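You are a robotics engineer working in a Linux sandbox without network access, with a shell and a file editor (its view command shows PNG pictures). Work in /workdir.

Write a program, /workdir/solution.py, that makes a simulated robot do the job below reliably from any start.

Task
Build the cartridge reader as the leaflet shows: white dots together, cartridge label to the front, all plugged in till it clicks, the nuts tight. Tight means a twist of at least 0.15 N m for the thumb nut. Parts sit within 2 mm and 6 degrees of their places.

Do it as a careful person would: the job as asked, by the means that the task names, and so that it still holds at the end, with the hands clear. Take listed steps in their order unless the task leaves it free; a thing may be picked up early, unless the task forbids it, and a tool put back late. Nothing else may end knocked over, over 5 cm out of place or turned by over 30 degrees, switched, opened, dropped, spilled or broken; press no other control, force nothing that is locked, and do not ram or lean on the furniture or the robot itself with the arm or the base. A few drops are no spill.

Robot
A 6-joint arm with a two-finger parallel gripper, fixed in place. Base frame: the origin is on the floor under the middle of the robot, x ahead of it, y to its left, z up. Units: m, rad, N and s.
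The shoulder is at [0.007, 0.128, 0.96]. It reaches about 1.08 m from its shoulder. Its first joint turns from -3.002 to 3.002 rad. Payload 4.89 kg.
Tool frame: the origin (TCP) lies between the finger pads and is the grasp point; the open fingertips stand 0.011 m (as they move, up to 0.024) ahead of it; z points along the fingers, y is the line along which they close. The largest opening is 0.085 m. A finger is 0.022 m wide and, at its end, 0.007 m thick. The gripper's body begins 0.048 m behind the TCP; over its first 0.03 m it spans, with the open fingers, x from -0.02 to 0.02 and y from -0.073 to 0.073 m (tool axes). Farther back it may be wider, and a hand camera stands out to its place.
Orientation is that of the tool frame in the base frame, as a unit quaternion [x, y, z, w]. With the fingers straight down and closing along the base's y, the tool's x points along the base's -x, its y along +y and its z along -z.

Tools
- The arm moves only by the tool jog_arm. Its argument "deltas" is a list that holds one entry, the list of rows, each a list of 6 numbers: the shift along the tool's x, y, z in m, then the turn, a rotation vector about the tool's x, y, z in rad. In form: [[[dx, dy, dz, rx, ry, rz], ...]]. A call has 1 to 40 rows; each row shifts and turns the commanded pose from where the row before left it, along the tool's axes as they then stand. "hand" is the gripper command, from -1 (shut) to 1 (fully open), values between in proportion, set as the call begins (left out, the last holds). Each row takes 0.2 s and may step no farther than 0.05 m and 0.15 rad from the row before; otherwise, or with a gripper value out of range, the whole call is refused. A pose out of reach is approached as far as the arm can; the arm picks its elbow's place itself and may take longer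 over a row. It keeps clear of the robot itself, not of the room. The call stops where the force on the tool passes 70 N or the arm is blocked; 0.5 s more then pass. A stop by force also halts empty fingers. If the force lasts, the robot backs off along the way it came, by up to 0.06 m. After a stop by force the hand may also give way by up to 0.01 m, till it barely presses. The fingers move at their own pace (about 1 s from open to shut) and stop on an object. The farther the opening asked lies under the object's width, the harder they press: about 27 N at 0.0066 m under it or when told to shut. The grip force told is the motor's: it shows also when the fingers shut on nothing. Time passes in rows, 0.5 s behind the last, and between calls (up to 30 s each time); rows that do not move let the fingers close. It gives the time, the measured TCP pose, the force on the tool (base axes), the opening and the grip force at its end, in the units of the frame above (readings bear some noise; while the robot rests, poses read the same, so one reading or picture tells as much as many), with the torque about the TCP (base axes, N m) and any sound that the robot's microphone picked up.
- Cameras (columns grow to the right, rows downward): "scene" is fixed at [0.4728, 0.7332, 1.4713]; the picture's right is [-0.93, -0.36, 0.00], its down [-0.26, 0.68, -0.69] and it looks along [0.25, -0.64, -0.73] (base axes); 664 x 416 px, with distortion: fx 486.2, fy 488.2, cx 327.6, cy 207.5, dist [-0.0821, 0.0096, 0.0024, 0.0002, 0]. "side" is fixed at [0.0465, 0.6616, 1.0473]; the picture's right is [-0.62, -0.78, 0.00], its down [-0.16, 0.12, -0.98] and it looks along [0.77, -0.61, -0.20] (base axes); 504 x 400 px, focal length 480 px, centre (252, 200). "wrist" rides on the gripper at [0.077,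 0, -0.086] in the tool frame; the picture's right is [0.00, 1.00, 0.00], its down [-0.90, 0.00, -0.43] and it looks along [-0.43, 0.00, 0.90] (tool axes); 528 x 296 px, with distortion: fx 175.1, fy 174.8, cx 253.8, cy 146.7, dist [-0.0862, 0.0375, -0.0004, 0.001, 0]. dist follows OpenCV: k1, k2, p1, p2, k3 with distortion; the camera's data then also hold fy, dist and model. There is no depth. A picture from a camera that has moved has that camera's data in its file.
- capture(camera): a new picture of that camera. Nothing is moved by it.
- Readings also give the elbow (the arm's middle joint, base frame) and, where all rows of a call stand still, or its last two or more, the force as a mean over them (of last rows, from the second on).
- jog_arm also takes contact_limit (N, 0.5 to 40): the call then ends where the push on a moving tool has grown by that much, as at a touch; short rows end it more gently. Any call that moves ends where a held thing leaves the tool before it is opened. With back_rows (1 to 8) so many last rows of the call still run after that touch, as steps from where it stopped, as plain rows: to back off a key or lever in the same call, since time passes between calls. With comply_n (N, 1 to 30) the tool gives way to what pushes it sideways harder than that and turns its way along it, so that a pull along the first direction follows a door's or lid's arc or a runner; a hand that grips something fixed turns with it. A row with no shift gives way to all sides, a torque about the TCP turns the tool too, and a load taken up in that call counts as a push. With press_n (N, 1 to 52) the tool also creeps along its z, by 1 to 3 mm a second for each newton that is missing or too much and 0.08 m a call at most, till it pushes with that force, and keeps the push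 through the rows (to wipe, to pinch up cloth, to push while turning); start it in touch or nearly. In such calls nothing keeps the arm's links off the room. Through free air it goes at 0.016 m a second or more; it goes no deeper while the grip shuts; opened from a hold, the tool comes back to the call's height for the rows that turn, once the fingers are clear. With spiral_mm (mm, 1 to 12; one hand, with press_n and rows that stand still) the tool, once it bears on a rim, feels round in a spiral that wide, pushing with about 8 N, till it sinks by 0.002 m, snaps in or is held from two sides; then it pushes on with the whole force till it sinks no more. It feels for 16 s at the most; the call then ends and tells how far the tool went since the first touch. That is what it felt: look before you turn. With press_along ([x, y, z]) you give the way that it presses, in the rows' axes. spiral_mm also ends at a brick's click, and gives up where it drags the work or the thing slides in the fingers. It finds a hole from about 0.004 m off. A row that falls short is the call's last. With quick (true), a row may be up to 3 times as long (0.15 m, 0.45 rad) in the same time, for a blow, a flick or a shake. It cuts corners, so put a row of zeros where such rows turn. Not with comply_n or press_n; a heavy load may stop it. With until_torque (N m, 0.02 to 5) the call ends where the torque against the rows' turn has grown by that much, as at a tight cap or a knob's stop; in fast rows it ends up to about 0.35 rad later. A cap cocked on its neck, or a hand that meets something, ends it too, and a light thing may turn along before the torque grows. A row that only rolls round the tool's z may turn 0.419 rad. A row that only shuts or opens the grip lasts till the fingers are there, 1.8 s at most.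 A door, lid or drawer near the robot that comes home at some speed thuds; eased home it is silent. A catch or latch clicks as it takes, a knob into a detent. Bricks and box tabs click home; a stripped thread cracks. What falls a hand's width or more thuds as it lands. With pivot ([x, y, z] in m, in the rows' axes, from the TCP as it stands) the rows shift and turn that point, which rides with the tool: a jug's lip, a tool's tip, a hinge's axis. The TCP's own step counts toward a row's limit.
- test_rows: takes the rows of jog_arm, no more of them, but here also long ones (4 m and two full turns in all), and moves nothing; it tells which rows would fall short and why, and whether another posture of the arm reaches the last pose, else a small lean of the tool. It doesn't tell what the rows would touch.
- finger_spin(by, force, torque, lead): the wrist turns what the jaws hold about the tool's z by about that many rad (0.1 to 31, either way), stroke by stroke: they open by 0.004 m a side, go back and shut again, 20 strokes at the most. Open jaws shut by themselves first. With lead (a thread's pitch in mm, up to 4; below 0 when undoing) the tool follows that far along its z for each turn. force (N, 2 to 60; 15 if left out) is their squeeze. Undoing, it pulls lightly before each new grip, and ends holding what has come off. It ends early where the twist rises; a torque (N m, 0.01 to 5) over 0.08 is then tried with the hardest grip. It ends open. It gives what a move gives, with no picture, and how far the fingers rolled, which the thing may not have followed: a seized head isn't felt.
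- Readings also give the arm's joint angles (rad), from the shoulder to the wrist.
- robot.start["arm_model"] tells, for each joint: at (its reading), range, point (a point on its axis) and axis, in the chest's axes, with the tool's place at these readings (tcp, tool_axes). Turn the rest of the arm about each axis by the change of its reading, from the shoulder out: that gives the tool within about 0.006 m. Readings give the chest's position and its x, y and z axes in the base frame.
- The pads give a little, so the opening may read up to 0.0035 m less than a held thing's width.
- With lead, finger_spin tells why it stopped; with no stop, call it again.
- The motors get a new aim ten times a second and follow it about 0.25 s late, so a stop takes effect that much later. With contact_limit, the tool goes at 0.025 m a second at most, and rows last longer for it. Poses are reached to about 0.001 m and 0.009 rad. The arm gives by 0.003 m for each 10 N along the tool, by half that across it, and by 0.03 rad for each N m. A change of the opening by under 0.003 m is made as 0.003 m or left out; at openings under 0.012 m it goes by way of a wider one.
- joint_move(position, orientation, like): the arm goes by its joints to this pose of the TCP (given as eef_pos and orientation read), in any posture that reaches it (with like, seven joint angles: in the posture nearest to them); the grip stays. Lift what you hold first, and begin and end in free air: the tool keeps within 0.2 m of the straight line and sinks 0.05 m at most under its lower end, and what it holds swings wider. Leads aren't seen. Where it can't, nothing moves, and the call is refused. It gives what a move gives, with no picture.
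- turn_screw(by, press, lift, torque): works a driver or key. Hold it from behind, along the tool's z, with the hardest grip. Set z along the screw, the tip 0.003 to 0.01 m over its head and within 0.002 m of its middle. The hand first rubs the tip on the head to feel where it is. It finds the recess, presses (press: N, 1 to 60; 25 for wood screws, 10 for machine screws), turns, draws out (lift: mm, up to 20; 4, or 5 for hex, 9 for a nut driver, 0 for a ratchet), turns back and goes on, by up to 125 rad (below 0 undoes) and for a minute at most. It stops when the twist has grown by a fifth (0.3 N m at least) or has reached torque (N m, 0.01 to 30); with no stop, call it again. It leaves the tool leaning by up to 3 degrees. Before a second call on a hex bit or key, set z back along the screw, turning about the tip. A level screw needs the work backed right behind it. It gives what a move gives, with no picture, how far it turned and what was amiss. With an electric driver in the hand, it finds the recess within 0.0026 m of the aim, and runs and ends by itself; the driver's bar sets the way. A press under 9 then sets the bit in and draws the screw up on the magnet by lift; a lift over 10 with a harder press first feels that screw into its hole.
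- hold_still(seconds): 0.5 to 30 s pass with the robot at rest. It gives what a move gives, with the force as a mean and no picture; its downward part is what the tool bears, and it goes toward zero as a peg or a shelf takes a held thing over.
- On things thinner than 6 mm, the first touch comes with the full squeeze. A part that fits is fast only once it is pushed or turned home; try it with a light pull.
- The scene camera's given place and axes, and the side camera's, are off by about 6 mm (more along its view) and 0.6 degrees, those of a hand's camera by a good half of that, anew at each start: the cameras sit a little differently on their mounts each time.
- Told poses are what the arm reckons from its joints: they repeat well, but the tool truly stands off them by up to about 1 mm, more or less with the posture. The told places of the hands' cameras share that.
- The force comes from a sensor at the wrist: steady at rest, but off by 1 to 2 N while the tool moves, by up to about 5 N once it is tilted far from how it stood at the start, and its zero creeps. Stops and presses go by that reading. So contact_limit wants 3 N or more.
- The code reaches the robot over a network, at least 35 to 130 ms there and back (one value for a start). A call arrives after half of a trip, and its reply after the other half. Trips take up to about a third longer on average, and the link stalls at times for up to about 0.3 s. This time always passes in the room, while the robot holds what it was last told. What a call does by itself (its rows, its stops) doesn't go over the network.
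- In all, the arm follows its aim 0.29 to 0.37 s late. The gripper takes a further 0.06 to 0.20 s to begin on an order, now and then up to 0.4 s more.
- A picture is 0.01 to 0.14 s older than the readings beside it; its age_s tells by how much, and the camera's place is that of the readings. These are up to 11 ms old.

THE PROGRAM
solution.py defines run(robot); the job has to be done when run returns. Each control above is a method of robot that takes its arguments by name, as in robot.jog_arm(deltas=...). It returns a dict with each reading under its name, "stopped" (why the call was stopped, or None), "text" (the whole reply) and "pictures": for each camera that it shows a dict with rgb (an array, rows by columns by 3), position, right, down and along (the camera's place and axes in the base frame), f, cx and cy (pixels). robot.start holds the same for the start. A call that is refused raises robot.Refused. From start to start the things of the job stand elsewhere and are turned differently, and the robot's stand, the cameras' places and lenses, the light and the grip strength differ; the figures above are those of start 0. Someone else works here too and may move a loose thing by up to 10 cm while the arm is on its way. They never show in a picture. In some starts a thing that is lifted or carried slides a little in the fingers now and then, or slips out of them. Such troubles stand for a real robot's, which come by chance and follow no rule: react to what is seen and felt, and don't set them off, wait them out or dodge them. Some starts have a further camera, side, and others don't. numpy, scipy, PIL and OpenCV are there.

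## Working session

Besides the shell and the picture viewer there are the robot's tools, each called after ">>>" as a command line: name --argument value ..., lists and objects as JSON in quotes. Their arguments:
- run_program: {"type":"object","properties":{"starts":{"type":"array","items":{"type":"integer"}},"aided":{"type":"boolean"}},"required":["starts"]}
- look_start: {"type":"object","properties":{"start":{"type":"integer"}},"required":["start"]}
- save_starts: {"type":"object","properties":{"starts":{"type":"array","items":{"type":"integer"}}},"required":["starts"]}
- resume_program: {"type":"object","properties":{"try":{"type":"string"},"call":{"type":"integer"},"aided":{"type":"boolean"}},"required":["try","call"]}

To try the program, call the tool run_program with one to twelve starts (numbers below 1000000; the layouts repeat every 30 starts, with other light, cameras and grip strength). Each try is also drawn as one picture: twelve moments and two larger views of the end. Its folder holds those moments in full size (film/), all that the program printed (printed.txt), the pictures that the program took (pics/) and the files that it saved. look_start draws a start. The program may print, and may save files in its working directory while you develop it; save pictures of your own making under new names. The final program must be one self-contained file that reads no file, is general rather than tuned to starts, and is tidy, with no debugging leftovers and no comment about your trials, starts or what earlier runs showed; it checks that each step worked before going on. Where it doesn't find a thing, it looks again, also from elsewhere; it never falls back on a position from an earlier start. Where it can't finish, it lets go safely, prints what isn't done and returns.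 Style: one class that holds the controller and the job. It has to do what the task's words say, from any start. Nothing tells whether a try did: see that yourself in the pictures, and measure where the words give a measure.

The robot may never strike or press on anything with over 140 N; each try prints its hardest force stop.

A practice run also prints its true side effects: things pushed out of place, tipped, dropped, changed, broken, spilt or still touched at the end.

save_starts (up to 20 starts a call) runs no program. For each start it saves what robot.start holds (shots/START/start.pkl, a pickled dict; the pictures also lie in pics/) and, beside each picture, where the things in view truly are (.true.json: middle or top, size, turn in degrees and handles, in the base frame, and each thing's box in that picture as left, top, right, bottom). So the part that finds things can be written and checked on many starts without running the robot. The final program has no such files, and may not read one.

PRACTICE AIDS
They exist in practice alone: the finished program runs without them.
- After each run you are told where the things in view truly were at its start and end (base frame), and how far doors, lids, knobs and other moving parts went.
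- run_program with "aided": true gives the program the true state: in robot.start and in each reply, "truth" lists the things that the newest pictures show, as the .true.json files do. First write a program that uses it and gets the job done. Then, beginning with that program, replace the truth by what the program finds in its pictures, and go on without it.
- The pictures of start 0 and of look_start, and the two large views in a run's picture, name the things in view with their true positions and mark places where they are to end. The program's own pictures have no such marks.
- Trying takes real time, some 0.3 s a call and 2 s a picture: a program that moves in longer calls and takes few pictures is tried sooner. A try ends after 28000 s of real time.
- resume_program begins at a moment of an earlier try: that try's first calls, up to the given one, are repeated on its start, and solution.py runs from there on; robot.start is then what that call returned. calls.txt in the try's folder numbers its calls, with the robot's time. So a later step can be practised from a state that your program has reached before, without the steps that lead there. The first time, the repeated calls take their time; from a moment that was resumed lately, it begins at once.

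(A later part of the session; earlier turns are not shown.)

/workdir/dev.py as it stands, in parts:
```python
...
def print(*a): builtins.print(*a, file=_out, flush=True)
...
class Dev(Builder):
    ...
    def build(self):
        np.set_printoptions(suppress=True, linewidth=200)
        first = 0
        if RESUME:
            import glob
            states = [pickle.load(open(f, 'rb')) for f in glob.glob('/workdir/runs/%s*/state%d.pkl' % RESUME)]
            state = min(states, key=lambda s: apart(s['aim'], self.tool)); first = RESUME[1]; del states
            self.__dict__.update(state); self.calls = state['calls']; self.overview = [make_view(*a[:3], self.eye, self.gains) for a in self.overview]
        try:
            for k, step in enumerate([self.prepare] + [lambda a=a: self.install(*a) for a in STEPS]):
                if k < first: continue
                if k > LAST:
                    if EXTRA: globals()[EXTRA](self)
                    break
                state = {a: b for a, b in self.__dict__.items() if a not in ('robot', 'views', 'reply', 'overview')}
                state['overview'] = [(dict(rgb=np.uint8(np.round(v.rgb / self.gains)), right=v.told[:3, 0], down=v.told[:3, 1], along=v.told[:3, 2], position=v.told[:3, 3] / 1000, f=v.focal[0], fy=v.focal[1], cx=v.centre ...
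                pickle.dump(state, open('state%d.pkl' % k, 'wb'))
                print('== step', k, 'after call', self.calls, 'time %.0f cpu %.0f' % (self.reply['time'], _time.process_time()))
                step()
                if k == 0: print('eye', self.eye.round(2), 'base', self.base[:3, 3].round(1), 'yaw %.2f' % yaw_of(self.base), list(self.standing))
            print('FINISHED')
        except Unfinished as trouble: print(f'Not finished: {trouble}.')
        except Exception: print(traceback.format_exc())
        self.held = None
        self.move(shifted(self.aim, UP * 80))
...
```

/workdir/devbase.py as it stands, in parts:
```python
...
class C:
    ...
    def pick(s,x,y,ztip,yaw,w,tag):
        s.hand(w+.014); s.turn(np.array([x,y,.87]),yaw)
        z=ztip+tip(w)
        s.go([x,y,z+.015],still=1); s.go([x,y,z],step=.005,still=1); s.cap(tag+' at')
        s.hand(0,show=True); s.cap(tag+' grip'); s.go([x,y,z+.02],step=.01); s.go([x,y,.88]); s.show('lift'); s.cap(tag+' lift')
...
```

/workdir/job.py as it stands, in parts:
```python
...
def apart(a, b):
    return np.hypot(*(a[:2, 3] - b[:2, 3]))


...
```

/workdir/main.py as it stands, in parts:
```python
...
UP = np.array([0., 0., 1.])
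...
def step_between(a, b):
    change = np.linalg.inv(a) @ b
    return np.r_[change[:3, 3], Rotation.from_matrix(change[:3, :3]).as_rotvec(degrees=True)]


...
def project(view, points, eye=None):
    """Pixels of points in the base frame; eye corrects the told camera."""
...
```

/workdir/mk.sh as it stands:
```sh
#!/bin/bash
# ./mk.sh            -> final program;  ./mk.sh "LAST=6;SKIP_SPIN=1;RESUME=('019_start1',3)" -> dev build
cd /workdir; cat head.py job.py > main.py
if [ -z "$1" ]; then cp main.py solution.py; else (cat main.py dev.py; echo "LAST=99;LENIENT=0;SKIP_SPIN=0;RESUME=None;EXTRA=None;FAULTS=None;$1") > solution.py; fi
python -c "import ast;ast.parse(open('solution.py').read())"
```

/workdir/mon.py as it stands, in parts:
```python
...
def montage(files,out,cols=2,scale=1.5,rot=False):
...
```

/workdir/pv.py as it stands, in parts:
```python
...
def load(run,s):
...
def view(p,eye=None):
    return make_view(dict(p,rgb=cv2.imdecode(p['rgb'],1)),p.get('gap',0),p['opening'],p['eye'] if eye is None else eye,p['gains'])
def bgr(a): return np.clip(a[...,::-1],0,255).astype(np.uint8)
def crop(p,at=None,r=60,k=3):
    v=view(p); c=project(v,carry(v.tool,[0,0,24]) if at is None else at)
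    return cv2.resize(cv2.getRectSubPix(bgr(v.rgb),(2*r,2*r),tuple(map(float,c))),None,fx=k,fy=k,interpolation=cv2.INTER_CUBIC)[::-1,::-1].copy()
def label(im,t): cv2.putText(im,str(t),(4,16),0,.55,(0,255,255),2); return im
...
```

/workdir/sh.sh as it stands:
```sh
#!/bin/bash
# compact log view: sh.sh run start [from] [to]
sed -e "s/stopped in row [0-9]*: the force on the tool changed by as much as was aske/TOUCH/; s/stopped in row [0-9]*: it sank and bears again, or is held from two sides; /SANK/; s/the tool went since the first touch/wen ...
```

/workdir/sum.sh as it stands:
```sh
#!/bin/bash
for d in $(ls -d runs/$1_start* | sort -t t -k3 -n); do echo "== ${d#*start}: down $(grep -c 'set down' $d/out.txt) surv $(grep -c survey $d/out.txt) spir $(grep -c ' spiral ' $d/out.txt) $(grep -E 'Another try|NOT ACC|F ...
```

```bash
cd /workdir && for s in 45 56 47 59; do echo "=== $s"; n=$(grep -n INJECTED runs/033_start$s/out.txt | tail -1 | cut -d: -f1); ./sh.sh 033 $s $n $((n+16)) | grep -v "track base"; done
```

```text
=== 45
468 p106 INJECTED display 0.69
Another try at the display: injected drop.
 NOT ACCEPTED inf [(array([-104., 37., 6.]), 130.0, 180)]
489 p114 survey
517 p124 survey
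547 p134 survey
Not finished: the display wasn't found.
=== 56
633 p140 INJECTED controller 0.51
Another try at the controller: injected drop.
 NOT ACCEPTED inf [(array([ -7., 101., 9.]), -169.0, 83)]
653 p148 survey
700 p170 survey
737 p184 survey
Not finished: the controller wasn't found.
=== 47
418 p98 INJECTED chip 0.38
Another try at the chip: injected drop.
 NOT ACCEPTED inf [(array([-64., 161., 5.]), -54.0, 180), (array([-167., 149., 3.]), -125.0, 15)]
446 p109 found chip [667.1 285.2 745.2] yaw -35.0 tilt 14.7 | err [ 0.1 0.2 -0.8] yaw -0 true tilt 15
457 p109 gripped chip [667.1 285.2 745.2] yaw -35.0 tilt 14.7 | err [ 0.1 0.2 -0.8] yaw -0 true tilt 15 16.0 [ 0. -0. -0. -0. 0. 0.]
457 p110 first chip [-0. 0.7] True
465 p110 set down chip [708. 272.8 747.4] yaw -35.1 tilt 0.0 | err [ 41. -12.2 1.4] yaw -1 true tilt 16
481 p114 found chip [708.1 272.6 747.5] yaw -34.4 tilt 0.0 | err [ 0.1 -0.4 -0.5] yaw 1 true tilt 0
492 p114 gripped chip [708.1 272.6 747.5] yaw -34.4 tilt 0.0 | err [ 0.1 -0.4 -0.5] yaw 1 true tilt 0 16.0 [ 0. 0. 0. -0. 0. -0.]
492 p115 first chip [ 0.2 -0. ] True
499 p116 slide chip [ 0.2 0. -0. 0. 0. -0. ]
 502 #366 {lim: 4} [842.5 178.2 795.2] [-0.6, -0.3, 0.8] [0.03, -0.09, 0.0] w16.0 ['TOUCH']
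502 p116 touch chip [-0.3 -0. -1.4 -0.1 -0.1 0.2]
 504 #367 {P: 13} [843.3 178.2 794.7] [-1.4, 0.7, 13.2] [-0.01, -0.06, 0.01] w16.0 []
504 p116 pressed chip [-0.3 -0.8 -0.9 0.2 -0.2 0. ]
 507 #368 {P: 24} [843.5 178.1 793.4] [-3.1, -0.7, 22.6] [-0.08, 0.02, 0.0] w16.0 ['heard: snap']
=== 59
335 p74 INJECTED chip 0.41
Another try at the chip: injected drop.
 NOT ACCEPTED inf [(array([-49., 150., 4.]), -90.0, 0), (array([-80., 24., 4.]), -58.0, 180)]
364 p85 found chip [685. 285.9 747.3] yaw 0.4 tilt 0.0 | err [-0. -0.1 -0.7] yaw 0 true tilt 0
378 p85 gripped chip [685. 285.9 747.3] yaw 0.4 tilt 0.0 | err [-0. -0.1 -0.7] yaw 0 true tilt 0 16.0 [ 0. 0. 0. 0. -0. -0.]
378 p86 first chip [-0.1 0.3] True
384 p87 slide chip [-0.1 0.4 0. 0. -0. -0. ]
387 p87 touch chip [-0.1 -0. -1.1 -0.1 -0.1 -0.2]
 390 #265 {P: 13} [742.8 177.8 795.2] [0.7, 1.8, 11.4] [-0.13, 0.2, 0.01] w16.0 []
390 p87 pressed chip [-0. -0.8 -0.9 0.1 -0.2 -0.1]
 392 #266 {P: 24} [743.2 177.8 794. ] [-2.3, 2.0, 23.1] [-0.18, 0.27, -0.01] w16.0 ['heard: snap']
407 p91 sits chip [742.2 178.2 770.1] yaw 0.2 tilt 0.0 | err [0.2 0.2 0.1] yaw 0 true tilt 0 [-0. 0.2 0.5 0. ]
407 p91 done chip [742.2 177.9 769.7] yaw 0.2 tilt 0.0 | err [ 0.2 -0.1 -0.3] yaw 0 true tilt 0
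== step 7 after call 279 time 407 cpu 26
407 p92 survey
```

```bash
cd /workdir && cat > t39.py <<'E'
from t23 import *
def near_views(L,i0,name,pick,n=4):
    """views after i0 in which the true thing is closest to the camera"""
    out=[]
    for i in range(i0,len(L)):
        T=[t for t in L[i]['truth'] or [] if name in t['name'] and pick(t)]
        if T:
            c=np.array(T[0]['centre'])*1000
            v=view(L[i]); px=project(v,c)
            if 20<px[0]<508 and 20<px[1]<276 and v.free[int(px[1]),int(px[0])]: out.append((np.linalg.norm(v.told[:3,3]-c),i,c,T[0]))
    out.sort(key=lambda a:a[0]); return out[:n]
if __name__=='__main__':
  ims=[]
  for s,i0,name in ((45,107,'display'),(56,141,'controller'),(47,99,'chip'),(59,75,'chip')):
    L=load('033',s)[:i0+60]
    for d,i,c,t in near_views(L,i0,name,lambda t:t['tilt']>45):
        ims.append(label(crop(L[i],c,r=36,k=5),f'{s} {i} d{d:.0f}'))
    print(s,t)
  montage(ims,'v/a.png',4,1)
E
export OPENBLAS_NUM_THREADS=1; python t39.py
```

```text
45 {'name': 'display module', 'centre': [0.582, 0.123, 0.75], 'size': [0.042, 0.027, 0.012], 'yaw': 130.0, 'tilt': 180, 'foot_top_z': [0.744, 0.756]}
56 {'name': 'controller module', 'centre': [0.778, 0.186, 0.753], 'size': [0.046, 0.018, 0.013], 'yaw': -169.0, 'tilt': 83, 'foot_top_z': [0.743, 0.763]}
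47 {'name': 'memory chip', 'centre': [0.77, 0.297, 0.748], 'size': [0.036, 0.016, 0.008], 'yaw': -54.0, 'tilt': 180, 'foot_top_z': [0.744, 0.752]}
59 {'name': 'memory chip', 'centre': [0.654, 0.16, 0.748], 'size': [0.036, 0.016, 0.008], 'yaw': -58.0, 'tilt': 180, 'foot_top_z': [0.744, 0.752]}
```

View /workdir/v/a.png

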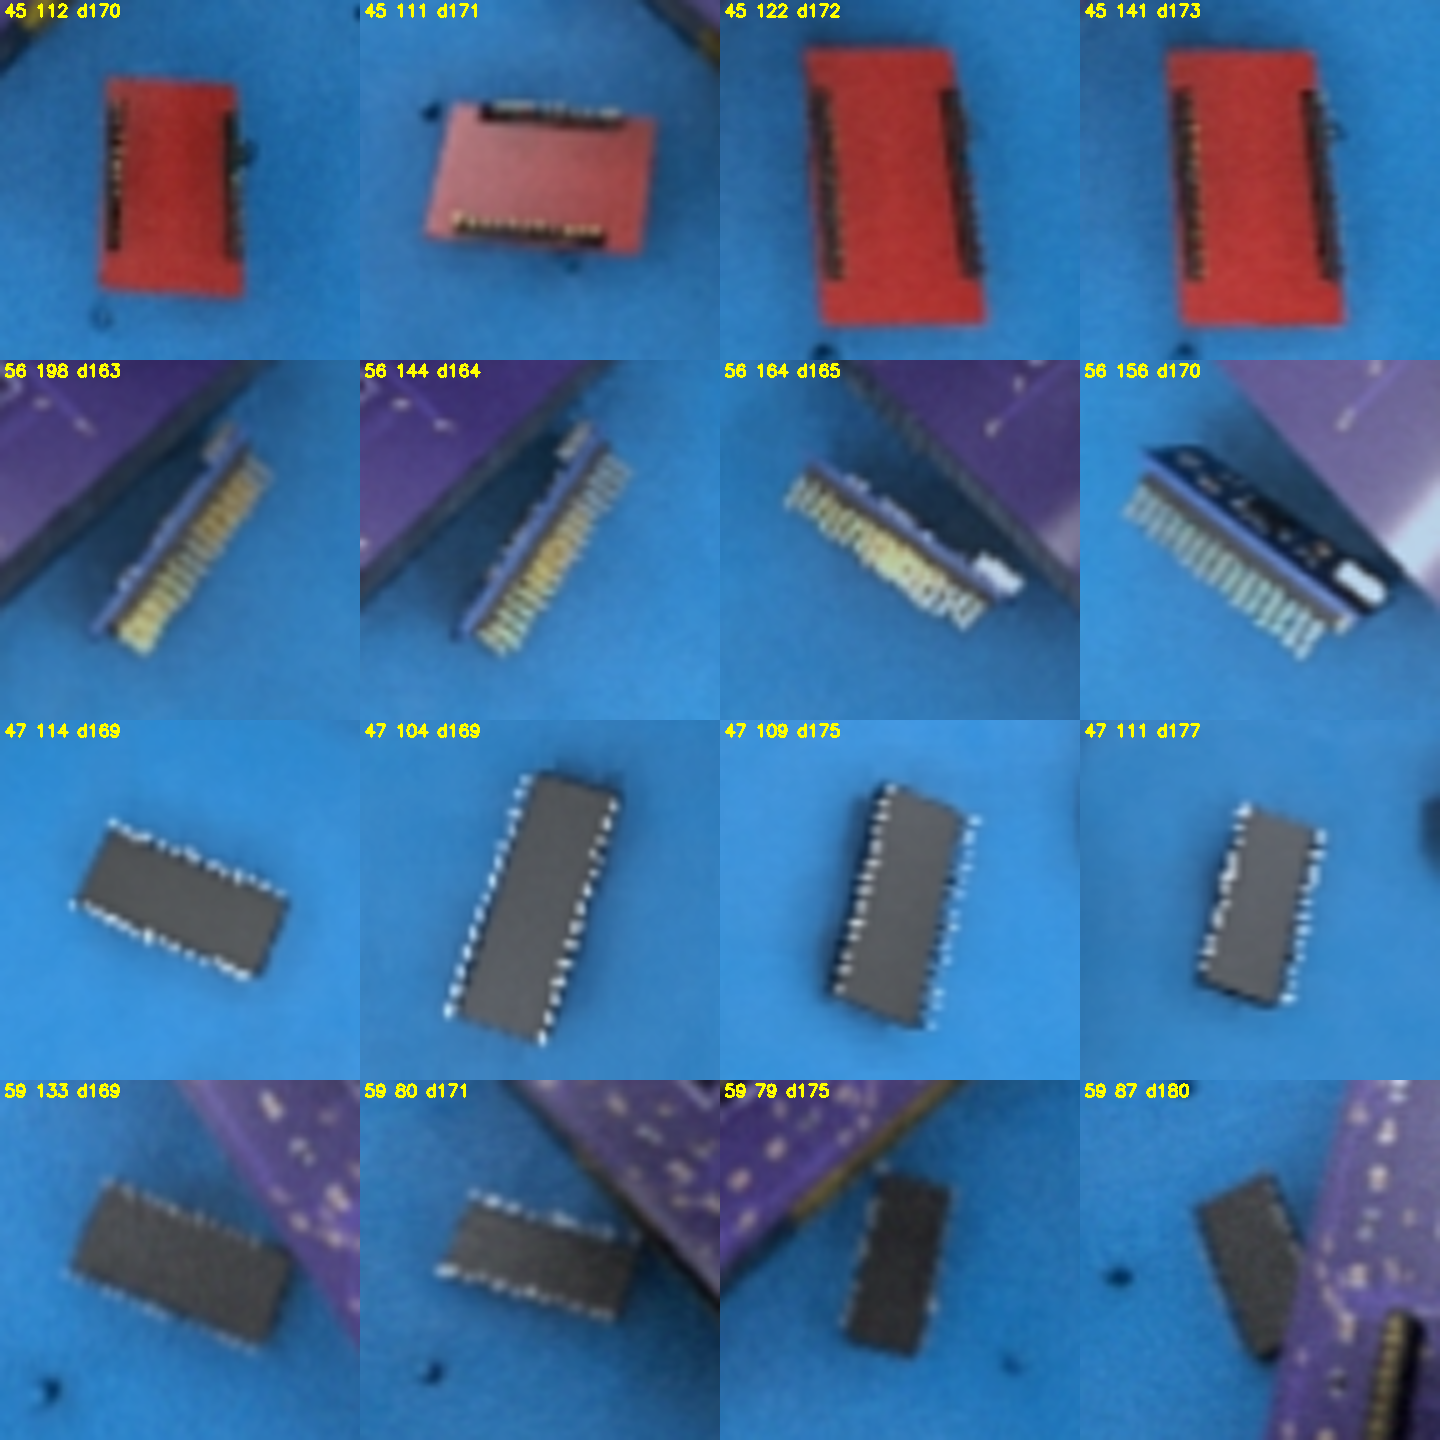

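```bash
cd /workdir; ./sum.sh 028 | cut -c1-150; grep "== step 11" runs/028_start*/out.txt
```

```text
== 2: down 3 surv 1 spir 2 FINISHED|
== 14: down 2 surv 1 spir 1 FINISHED|
== 17: down 2 surv 1 spir 2 nut: it slipped out of the fingers.|NA inf|FINISHED|
== 18: down 1 surv 4 spir 0 board: it slipped out of the fingers.|NA inf|Not finished: the board wasn't found.|
== 19: down 8 surv 2 spir 0 spacer: the grip missed it.|NA inf|nut: the fingers met something.|NA inf|nut: the fingers met something.|NA inf|FINISHED|
== 21: down 2 surv 1 spir 0 FINISHED|
== 22: down 1 surv 1 spir 0 chip: the grip missed it.|NA inf|FINISHED|
== 24: down 2 surv 2 spir 2 FINISHED|
== 25: down 3 surv 4 spir 1 controller: it wouldn't go into its place.|NA inf|Not finished: the controller wasn't found.|
== 27: down 2 surv 4 spir 0 cover: it wouldn't go into its place.|NA 16.8|cover: the grip missed it.|NA 17.3|cover: the grip missed it.|NA 17.4|cover:
== 28: down 1 surv 2 spir 4 spacer: the grip missed it.|NA inf|FINISHED|
== 29: down 1 surv 2 spir 0 spacer: the grip missed it.|NA inf|FINISHED|
runs/028_start14/out.txt:== step 11 after call 435 time 621 cpu 22
runs/028_start17/out.txt:== step 11 after call 430 time 611 cpu 22
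runs/028_start19/out.txt:== step 11 after call 468 time 648 cpu 25
runs/028_start2/out.txt:== step 11 after call 434 time 626 cpu 23
runs/028_start21/out.txt:== step 11 after call 401 time 563 cpu 22
runs/028_start22/out.txt:== step 11 after call 437 time 567 cpu 22
runs/028_start24/out.txt:== step 11 after call 412 time 560 cpu 22
runs/028_start28/out.txt:== step 11 after call 474 time 658 cpu 26
runs/028_start29/out.txt:== step 11 after call 460 time 616 cpu 24
```

```bash
cd /workdir && python - <<'E'
import pickle
from main import *
s=pickle.load(open('runs/028_start21/state11.pkl','rb')); print(sorted(s))
E
sed -i "s/self.__dict__.update(state); self.calls = state\['calls'\]/self.__dict__.update(state); self.headroom = 0; self.calls = state['calls']/" dev.py; ./mk.sh "LAST=11;RESUME=('028_start21',11)"; tail -1 solution.py
```

```text
['adrift', 'aim', 'base', 'bumps', 'calls', 'done', 'eye', 'gains', 'gaps', 'held', 'lost', 'mat', 'overview', 'shots', 'slides', 'standing', 'struck_off', 'surveys', 'told', 'truth']
LAST=99;LENIENT=0;SKIP_SPIN=0;RESUME=None;EXTRA=None;FAULTS=None;LAST=11;RESUME=('028_start21',11)
```

>>> resume_program --try "028_start21" --call 401 --aided true

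```text
start 21: the program ran to its end; ended at 769 s after 35 calls; force stops 0; side effects: none; picture: runs/034_start21/film.png
truly, at the start (base frame, m): spacer middle [0.632, 0.102, 0.749], turned 94.0 degrees; spacer middle [0.617, -0.017, 0.745], turned -103.0 degrees; spacer middle [0.632, 0.048, 0.749], turned 93.0 degrees; spacer middle [0.675, -0.01, 0.749], turned 54.0 degrees; reader board middle [0.85, 0.201, 0.771], turned -90.0 degrees; clear cover middle [0.854, -0.202, 0.761], turned -173.0 degrees; memory chip middle [0.751, 0.156, 0.748], turned -36.0 degrees; memory chip middle [0.645, -0.067, 0.748], turned -167.0 degrees; controller module middle [0.636, 0.277, 0.751], turned -49.0 degrees; display module middle [0.706, 0.222, 0.75], turned -103.0 degrees; thumb nut middle [0.735, -0.154, 0.75], turned -90.0 degrees; thumb nut middle [0.735, -0.209, 0.75], turned -90.0 degrees; thumb nut middle [0.675, -0.154, 0.75], turned -90.0 degrees; thumb nut middle [0.675, -0.209, 0.75], turned -90.0 degrees; menu knob middle [0.675, -0.343, 0.749], turned 107.0 degrees; game cartridge middle [0.735, -0.276, 0.773], turned -90.0 degrees
truly, at the end (base frame, m): reader board middle [0.786, -0.014, 0.784], turned -90.0 degrees; clear cover middle [0.786, -0.014, 0.783], turned -90.0 degrees; memory chip middle [0.758, 0.028, 0.77], turned -90.0 degrees; memory chip middle [0.794, 0.028, 0.77], turned -90.0 degrees; controller module middle [0.794, -0.025, 0.774], turned -90.0 degrees; display module middle [0.756, -0.024, 0.774], turned -90.0 degrees; thumb nut middle [0.735, -0.154, 0.75], turned -90.0 degrees; thumb nut middle [0.838, 0.061, 0.796], turned -106.0 degrees; thumb nut middle [0.675, -0.154, 0.75], turned -90.0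 degrees; thumb nut middle [0.675, -0.209, 0.75], turned -90.0 degrees; menu knob middle [0.675, -0.343, 0.749], turned 106.0 degrees; game cartridge middle [0.735, -0.276, 0.773], turned -90.0 degrees; reader base middle [0.786, -0.014, 0.772], turned -90.0 degrees; reader kit mat middle [0.775, -0.014, 0.746], turned -90.0 degrees; cartridge reader leaflet middle [1.126, 0.054, 0.873], turned -97.0 degrees
```

```bash
cd /workdir; cut -c1-330 runs/034_start21/out.txt
```

```text
== step 11 after call 401 time 563 cpu 1
571 p126 free nut [ 735.4 -208.4  749.5] yaw -0.0 tilt 3.1 | err [ 0.4  0.6 -0.5] yaw 0 true tilt 0
571 p126 found nut [ 735.5 -208.7  749.4] yaw -0.0 tilt 0.0 | err [ 0.5  0.3 -0.6] yaw 0 true tilt 0
583 p126 gripped nut [ 735.5 -208.7  749.4] yaw -135.1 tilt 0.0 | err [ 0.5  0.3 -0.6] yaw 0 true tilt 0 20.7 [ 0.  0.  0. -0.  0. -0.]
583 p127 first nut [-0. -0.] True
590 p128 slide nut [-0.  -0.2  0.   0.   0.   0. ]
    593 #422 jog_ar {'contact_limit': 4} [838.2  61.  822.1] [-0.4, 0.1, 0.9] [0.04, -0.06, -0.01] w20.7 ['stopped in row 5: the force on the tool changed by as much as was aske']
593 p128 touch nut 5.4
    657 #423 finger {'by': 31, 'lead': 0.8, 'torque': 0.22} [838.   61.7 820. ] [-0.5, 0.6, 0.3] [-0.1, -0.07, -0.02] w31.4 ['fingers rolled: 17.977', 'strokes: 7']
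    720 #424 finger {'by': 31, 'lead': 0.8, 'torque': 0.22} [837.4  61.2 818.5] [0.0, 0.0, 0.1] [-0.01, -0.01, 0.0] w31.8 ['fingers rolled: 15.708', 'strokes: 6']
    756 #425 finger {'by': 31, 'lead': 0.8, 'torque': 0.22} [837.   61.7 818.1] [-0.4, 0.2, 0.3] [-0.04, -0.06, -0.01] w31.4 ['fingers rolled: 4.468', 'strokes: 4', 'stopped: the twist at the wrist rose to the torque asked for']
768 p132 track base cover [ 0.07  0.01 -0.13] 0.8
768 p132 score nut 0.7
768 p132 sits nut [838.1  61.4 795.6] yaw -0.4 tilt 0.0 | err [ 0.1  0.4 -0.4] yaw 0 true tilt 0 [-0.3  0.4  0.2  0. ]
768 p132 done nut [838.3  61.  795.4] yaw -0.4 tilt 0.0 | err [ 0.3  0.  -0.6] yaw 0 true tilt 0
FINISHED
```

```bash
cd /workdir; for s in 46 57 58; do echo "=== $s"; n=$(grep -n INJECTED runs/033_start$s/out.txt | tail -1 | cut -d: -f1); ./sh.sh 033 $s $n $((n+22)) | grep -v "track base" | cut -c1-200; done;  ./sh.sh 033 47 | grep -A12 "== step 7" | cut -c1-200;  ./sh.sh 033 59 | grep -A14 "== step 7" | cut -c1-200
```

```text
=== 46
84 p25 INJECTED spacer 0.15
Another try at the spacer: injected drop.
97 p28 score spacer 0.4
 NOT ACCEPTED inf [(array([-89., 94., 7.]), 146.0, 90), (array([-97., -76., 6.]), 143.0, 0), (array([-164., -39., 4.]), 71.0, 30), (array([-151., -101., 6.]), -57.0, 0)]
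111 p36 free spacer [646.2 179.9 748.9] yaw 178.3 tilt 9.5 | err [ 0.2 -0.1 -1.1] yaw 0 true tilt 90
111 p36 found spacer [646.1 180.2 749.6] yaw 129.0 tilt 90.8 | err [ 0.1 0.2 -0.4] yaw 0 true tilt 90
121 p36 gripped spacer [646.1 180.2 749.6] yaw 147.7 tilt 90.8 | err [ 0.1 0.2 -0.4] yaw 0 true tilt 90 0.0 [-31. 0. 21. 0. 91. -0.]
Another try at the spacer: the grip missed it.
134 p40 score spacer 0.4
 NOT ACCEPTED inf [(array([-88., 94., 7.]), 146.0, 90), (array([-97., -76., 6.]), 143.0, 0), (array([-164., -38., 4.]), 71.0, 30), (array([-151., -100., 6.]), -57.0, 0)]
142 p44 free spacer [646. 180.3 749. ] yaw -0.0 tilt 3.1 | err [-0. 0.3 -1. ] yaw 0 true tilt 90
142 p44 found spacer [646.1 180.2 749.8] yaw 138.9 tilt 93.9 | err [ 0.1 0.2 -0.2] yaw 0 true tilt 90
152 p44 gripped spacer [646.1 180.2 749.8] yaw 144.2 tilt 93.9 | err [ 0.1 0.2 -0.2] yaw 0 true tilt 90 0.0 [-30. -0. 27. -0. 94. 0.]
Another try at the spacer: the grip missed it.
165 p48 score spacer 0.4
 NOT ACCEPTED inf [(array([-88., 94., 7.]), 146.0, 90), (array([-97., -76., 6.]), 143.0, 0), (array([-164., -38., 4.]), 71.0, 30), (array([-151., -101., 6.]), -57.0, 0)]
172 p52 free spacer [645.9 180.4 749. ] yaw 0.8 tilt 4.8 | err [-0.1 0.4 -1. ] yaw 0 true tilt 90
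172 p52 found spacer [646. 180.4 749.6] yaw 141.4 tilt 94.2 | err [ 0. 0.4 -0.4] yaw 0 true tilt 90
182 p52 gripped spacer [646. 180.4 749.6] yaw 145.5 tilt 94.2 | err [ 0. 0.4 -0.4] yaw 0 true tilt 90 0.0 [-31. 0. 19. -0. 94. -0.]
Another try at the spacer: the grip missed it.
=== 57
376 p87 INJECTED chip 0.66
Another try at the chip: injected drop.
 NOT ACCEPTED inf [(array([-47., 119., 4.]), -17.0, 0), (array([-20., 65., 29.]), -133.0, 9)]
401 p98 found chip [586.8 155.2 747.4] yaw 73.1 tilt 0.0 | err [-0.2 0.2 -0.6] yaw 0 true tilt 0
413 p98 gripped chip [586.8 155.2 747.4] yaw 73.1 tilt 0.0 | err [-0.2 0.2 -0.6] yaw 0 true tilt 0 16.1 [-10. -0. 1. 22. -0. 179.]
413 p99 first chip [ 0.3 -0.7] False
420 p99 set down chip [537.2 168. 747.6] yaw 73.2 tilt 0.0 | err [-49.8 13. -0.4] yaw 0 true tilt 1
435 p103 found chip [537.4 168.5 747.4] yaw 73.3 tilt 0.0 | err [ 0.4 -0.5 -0.6] yaw 0 true tilt 0
446 p103 gripped chip [537.4 168.5 747.4] yaw 73.3 tilt 0.0 | err [ 0.4 -0.5 -0.6] yaw 0 true tilt 0 16.1 [ -0. 0. 0. 0. 0. 180.]
446 p104 first chip [ 0.1 -0.2] True
454 p105 slide chip [ 0.1 -0.2 0. -0. -0. -0. ]
 456 #344 {lim: 4} [643.2 77.7 794.8] [0.8, 0.0, 1.6] [0.01, 0.14, 0.01] w16.1 ['TOUCH']
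456 p105 touch chip [-0.2 0.7 -1.2 -0. 0.2 -0.1]
 458 #345 {P: 13} [643.7 77.6 793.9] [-1.6, 0.3, 12.7] [0.0, 0.19, -0.04] w16.1 []
458 p105 pressed chip [-0.3 1.2 -0.3 -0.2 0.2 -0. ]
 461 #346 {P: 24} [643.6 77.7 793.1] [-5.0, 0.6, 24.7] [-0.05, 0.27, 0.0] w16.1 ['heard: snap']
473 p109 sits chip [643.5 78.3 769.3] yaw 0.1 tilt 0.0 | err [-0.5 0.3 -0.7] yaw 0 true tilt 0 [ 0.1 0.3 -0.2 -0. ]
473 p109 done chip [643.4 78. 769.6] yaw 0.1 tilt 0.0 | err [-0.6 -0. -0.4] yaw 0 true tilt 0
== step 7 after call 359 time 473 cpu 31
473 p110 survey
488 p116 survey
=== 58
494 p113 INJECTED controller 0.68
Another try at the controller: injected drop.
 NOT ACCEPTED inf [(array([-1., 72., 31.]), -176.0, 83)]
521 p124 found controller [776.6 250. 776.3] yaw -108.1 tilt 26.2 | err [-7.4 -8. 1.3] yaw -22 true tilt 83
 530 #395 {lim: 6} [780.6 265.1 809.2] [2.1, 1.0, 2.1] [-0.01, 0.22, -0.11] w28.3 ['TOUCH']
532 p125 survey
Another try at the controller: the fingers met something.
 NOT ACCEPTED inf [(array([-1., 71., 31.]), -176.0, 83)]
580 p147 survey
622 p165 survey
666 p183 survey
Not finished: the controller wasn't found.
== step 7 after call 381 time 521 cpu 32
521 p121 survey
538 p127 survey
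565 p137 survey
596 p146 found chip [665.8 392.4 744.4] yaw 164.9 tilt 0.0 | err [-104.2 95.4 -3.6] yaw 129 true tilt 180
 604 #438 {lim: 6} [666.2 392.4 779. ] [-1.1, 0.6, 1.0] [-0.06, -0.11, 0.0] w25.7 ['stopped in row 14: the force on the tool changed by as much as was ask']
605 p147 survey
Another try at the chip: the fingers met something.
632 p156 track base board [ 0.05 -0.11 0. ] 0.1
 NOT ACCEPTED inf [(array([-65., 161., 5.]), -54.0, 180), (array([ 8., 42., 27.]), -90.0, 0)]
640 p161 survey
683 p179 survey
725 p197 survey
== step 7 after call 279 time 407 cpu 26
407 p92 survey
425 p98 survey
442 p104 survey
480 p117 found chip [576.4 357.7 746.9] yaw -175.4 tilt 0.0 | err [-77.6 197.7 -1.1] yaw 153 true tilt 180
 491 #334 {lim: 6} [575.7 357.1 779.5] [0.5, 0.5, 1.5] [-0.09, 0.13, 0.01] w26.3 ['stopped in row 15: the force on the tool changed by as much as was ask']
492 p118 survey
Another try at the chip: the fingers met something.
523 p127 track base board [-0.17 -0.08 -0.04] 0.0
 NOT ACCEPTED inf [(array([ 8., 42., 26.]), -90.0, 0), (array([-80., 24., 4.]), -58.0, 180)]
541 p136 survey
569 p146 survey
623 p168 survey
668 p185 found chip [657.9 161.1 754.4] yaw -122.5 tilt 43.3 | err [3.9 1.1 6.4] yaw -155 true tilt 180
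 680 #478 {lim: 6} [649.3 146.2 780.9] [0.4, 1.6, 4.2] [-0.3, 0.15, 0.03] w25.5 ['stopped in row 14: the force on the tool changed by as much as was ask']
```

```bash
cd /workdir && cat > t40.py <<'E'
from t23 import *
import re
def inspects(L):
    """start indices of the inspect view quadruples"""
    out=[];i=0
    ok=lambda p: p['base'] is not None and apart(p['tool'],p['base'])<3 and abs(p['tool'][2,3]-p['base'][2,3]-112)<2
    while i<len(L)-3:
        if all(ok(p) for p in L[i:i+4]): out.append(i); i+=4
        else: i+=1
    return out
def change(view, olds):
    old=min(olds,key=lambda o:np.abs(o.told-view.told).sum())
    a,b=(cv2.GaussianBlur(v.rgb,(0,0),.7) for v in (view,old))
    k=np.ones((3,3),np.uint8)
    d=np.maximum(a-cv2.dilate(b,k),cv2.erode(b,k)-a).max(2)
    return d,np.abs(a-b).max(2),old
CASES=[(57,88,'chip'),(58,114,'controller'),(55,132,'display'),(59,75,'chip'),(56,141,'controller')]
if __name__=='__main__':
  ims=[]
  for s,i0,name in CASES[:4]:
    L=load('033',s)[:i0+12]; I=inspects(L); i=[k for k in I if k>=i0-1][0]; j=[k for k in I if k<i][-1]
    olds=[view(p) for p in L[j:j+4]]
    print(s,i,j)
    for p in L[i:i+2]:
        v=view(p); d,e,old=change(v,olds); c=project(v,p['base'][:3,3]+UP*20)
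        print(np.abs(step_between(v.told,old.told)).max().round(2), np.median(v.rgb)/np.median(old.rgb))
        cut=lambda im: cv2.resize(cv2.getRectSubPix(im,(240,200),tuple(map(float,c))),None,fx=1.6,fy=1.6)[::-1,::-1].copy()
        ims+=[cut(bgr(v.rgb)),cut(np.uint8(np.clip(np.dstack([d,d,e])*5,0,255)))]
  montage(ims,'v/a.png',4,1)
E
export OPENBLAS_NUM_THREADS=1; python t40.py
```

```text
57 87 73
0.83 1.017094
0.91 1.0296909
58 113 104
0.61 1.0125523
0.51 1.0602341
55 132 123
0.83 1.1305963
0.69 1.0010202
59 74 65
0.64 1.0406302
0.24 0.98130834
```

View /workdir/v/a.png

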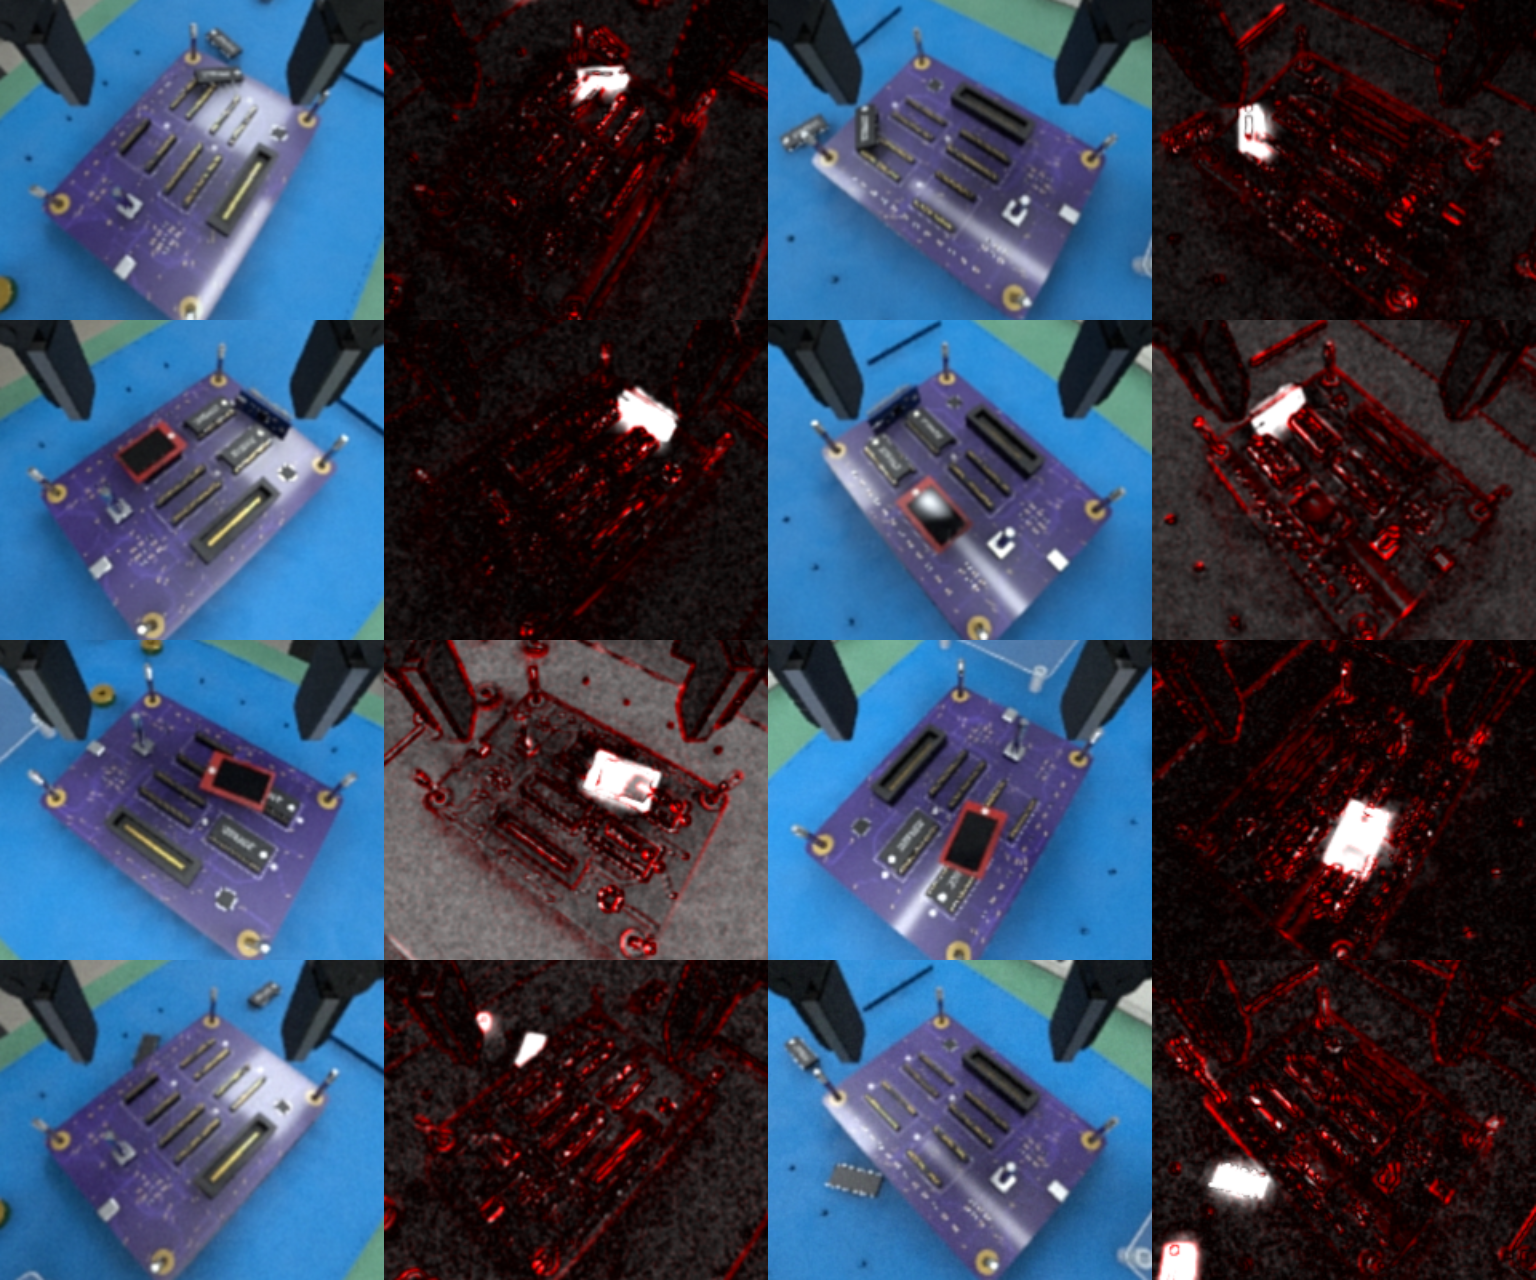

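```bash
cd /workdir && for s in 38 42 50; do echo "=== $s"; n=$(grep -n INJECTED runs/033_start$s/out.txt | tail -1 | cut -d: -f1); ./sh.sh 033 $s $n $((n+18)) | cut -c1-190; done; cat > t41.py <<'E'
from t40 import *
ims=[]
for s in (38,42,50):
    i0=int(re.findall(r'p(\d+) INJ',open(f'runs/033_start{s}/out.txt').read())[-1])
    L=load('033',s)[:i0+10]
    for i in (i0+1,i0+2,i0+3,i0+4):
        ims.append(label(crop(L[i],L[i]['base'][:3,3]+UP*30,r=80,k=2.3),f'{s} {i}'))
montage(ims,'v/a.png',4,1)
E
export OPENBLAS_NUM_THREADS=1; python t41.py
```

```text
=== 38
1385 p329 INJECTED cartridge 0.82
Another try at the cartridge: injected drop.
1396 p332 score cartridge 0
 NOT ACCEPTED inf [(array([ 81., -21., 27.]), -92.0, 148)]
1405 p337 survey
1447 p347 survey
1505 p365 survey
Not finished: the cartridge wasn't found.
=== 42
1436 p333 INJECTED cartridge 0.86
Another try at the cartridge: injected drop.
1449 p336 track base cover [0.07 0.24 0.15] -0.2
1449 p336 score cartridge 0
 NOT ACCEPTED inf [(array([ 36., -42., 58.]), -75.0, 87)]
1466 p344 found cartridge [722.1 -4.5 803.3] yaw 14.1 tilt 90.1 | err [-0.9 0.5 1.3] yaw -1 true tilt 87
1478 p344 gripped cartridge [722.1 -4.5 803.3] yaw -165.9 tilt 90.1 | err [-0.9 0.5 1.3] yaw 179 true tilt 87 28.9 [ -0. -20. 34. -69. -69. -69.]
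Another try at the cartridge: the grip missed it.
1496 p348 track base cover [ 0.03 -0.38 -0.29] -0.8
1496 p348 score cartridge 0
 NOT ACCEPTED inf [(array([ 36., -43., 58.]), -76.0, 87)]
1505 p352 found cartridge [722.5 -5.1 803.9] yaw 14.4 tilt 89.3 | err [-0.5 0.9 1.9] yaw 0 true tilt 87
1516 p352 gripped cartridge [722.5 -5.1 803.9] yaw -165.7 tilt 89.3 | err [-0.5 0.9 1.9] yaw -180 true tilt 87 28.1 [ -0. -19. 30. -69. -69. -70.]
Another try at the cartridge: the grip missed it.
1534 p356 track base cover [-0.35 -0.67 -0.29] -1.5
1534 p356 score cartridge 0
 NOT ACCEPTED inf [(array([ 37., -42., 58.]), -76.0, 87)]
1542 p360 found cartridge [722.6 -5.9 803.3] yaw 13.7 tilt 89.2 | err [-0.4 0.1 1.3] yaw -0 true tilt 87
1554 p360 gripped cartridge [722.6 -5.9 803.3] yaw -166.4 tilt 89.2 | err [-0.4 0.1 1.3] yaw 180 true tilt 87 27.6 [ 0. -20. 38. -69. -69. -70.]
=== 50
345 p73 INJECTED board 0.82
Another try at the board: injected drop.
358 p76 track base [-0.42 0.54 0.45] 0.8
358 p76 track base board [ 0.46 0. -0.14] -1.2
358 p76 sits board [684.3 185.9 781.8] yaw 0.7 tilt 1.5 | err [ -4.7 -38.1 -17.2] yaw -3 true tilt 26 [-0.3 -0.2 -1.2 -0. ]
 NOT ACCEPTED 3.1 [(array([ 4., 37., 55.]), -86.0, 26)]
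 368 #251 {lim: 6} [723.5 186. 827.7] [0.4, 0.1, -0.3] [-0.02, 0.02, 0.0] w26.7 ['TOUCH']
369 p77 survey
Another try at the board: the fingers met something.
412 p86 track base [-0.61 0.18 0.23] 1.3
412 p86 track base board [ 0.04 -0.04 -0.08] -1.3
412 p86 sits board [684.6 186.1 781.7] yaw 0.6 tilt 1.1 | err [ -2.4 -39.9 -17.3] yaw -1 true tilt 26 [-0.2 -0.1 -1.3 -0. ]
 NOT ACCEPTED 2.5 [(array([ 2., 40., 55.]), -88.0, 26)]
 418 #289 {lim: 6} [724.4 190. 826.8] [0.8, -0.1, 0.9] [-0.04, -0.03, 0.0] w26.4 ['TOUCH']
419 p87 survey
Another try at the board: the fingers met something.
462 p96 track base [-0.79 0.19 0.33] 1.1
462 p96 track base board [ 0.87 -0.29 -0.43] -1.8
462 p96 sits board [684.9 185.9 781.3] yaw 0.5 tilt 0.8 | err [ -2.1 -40.1 -17.7] yaw -2 true tilt 26 [-0.1 -0.1 -1.8 -0. ]
```

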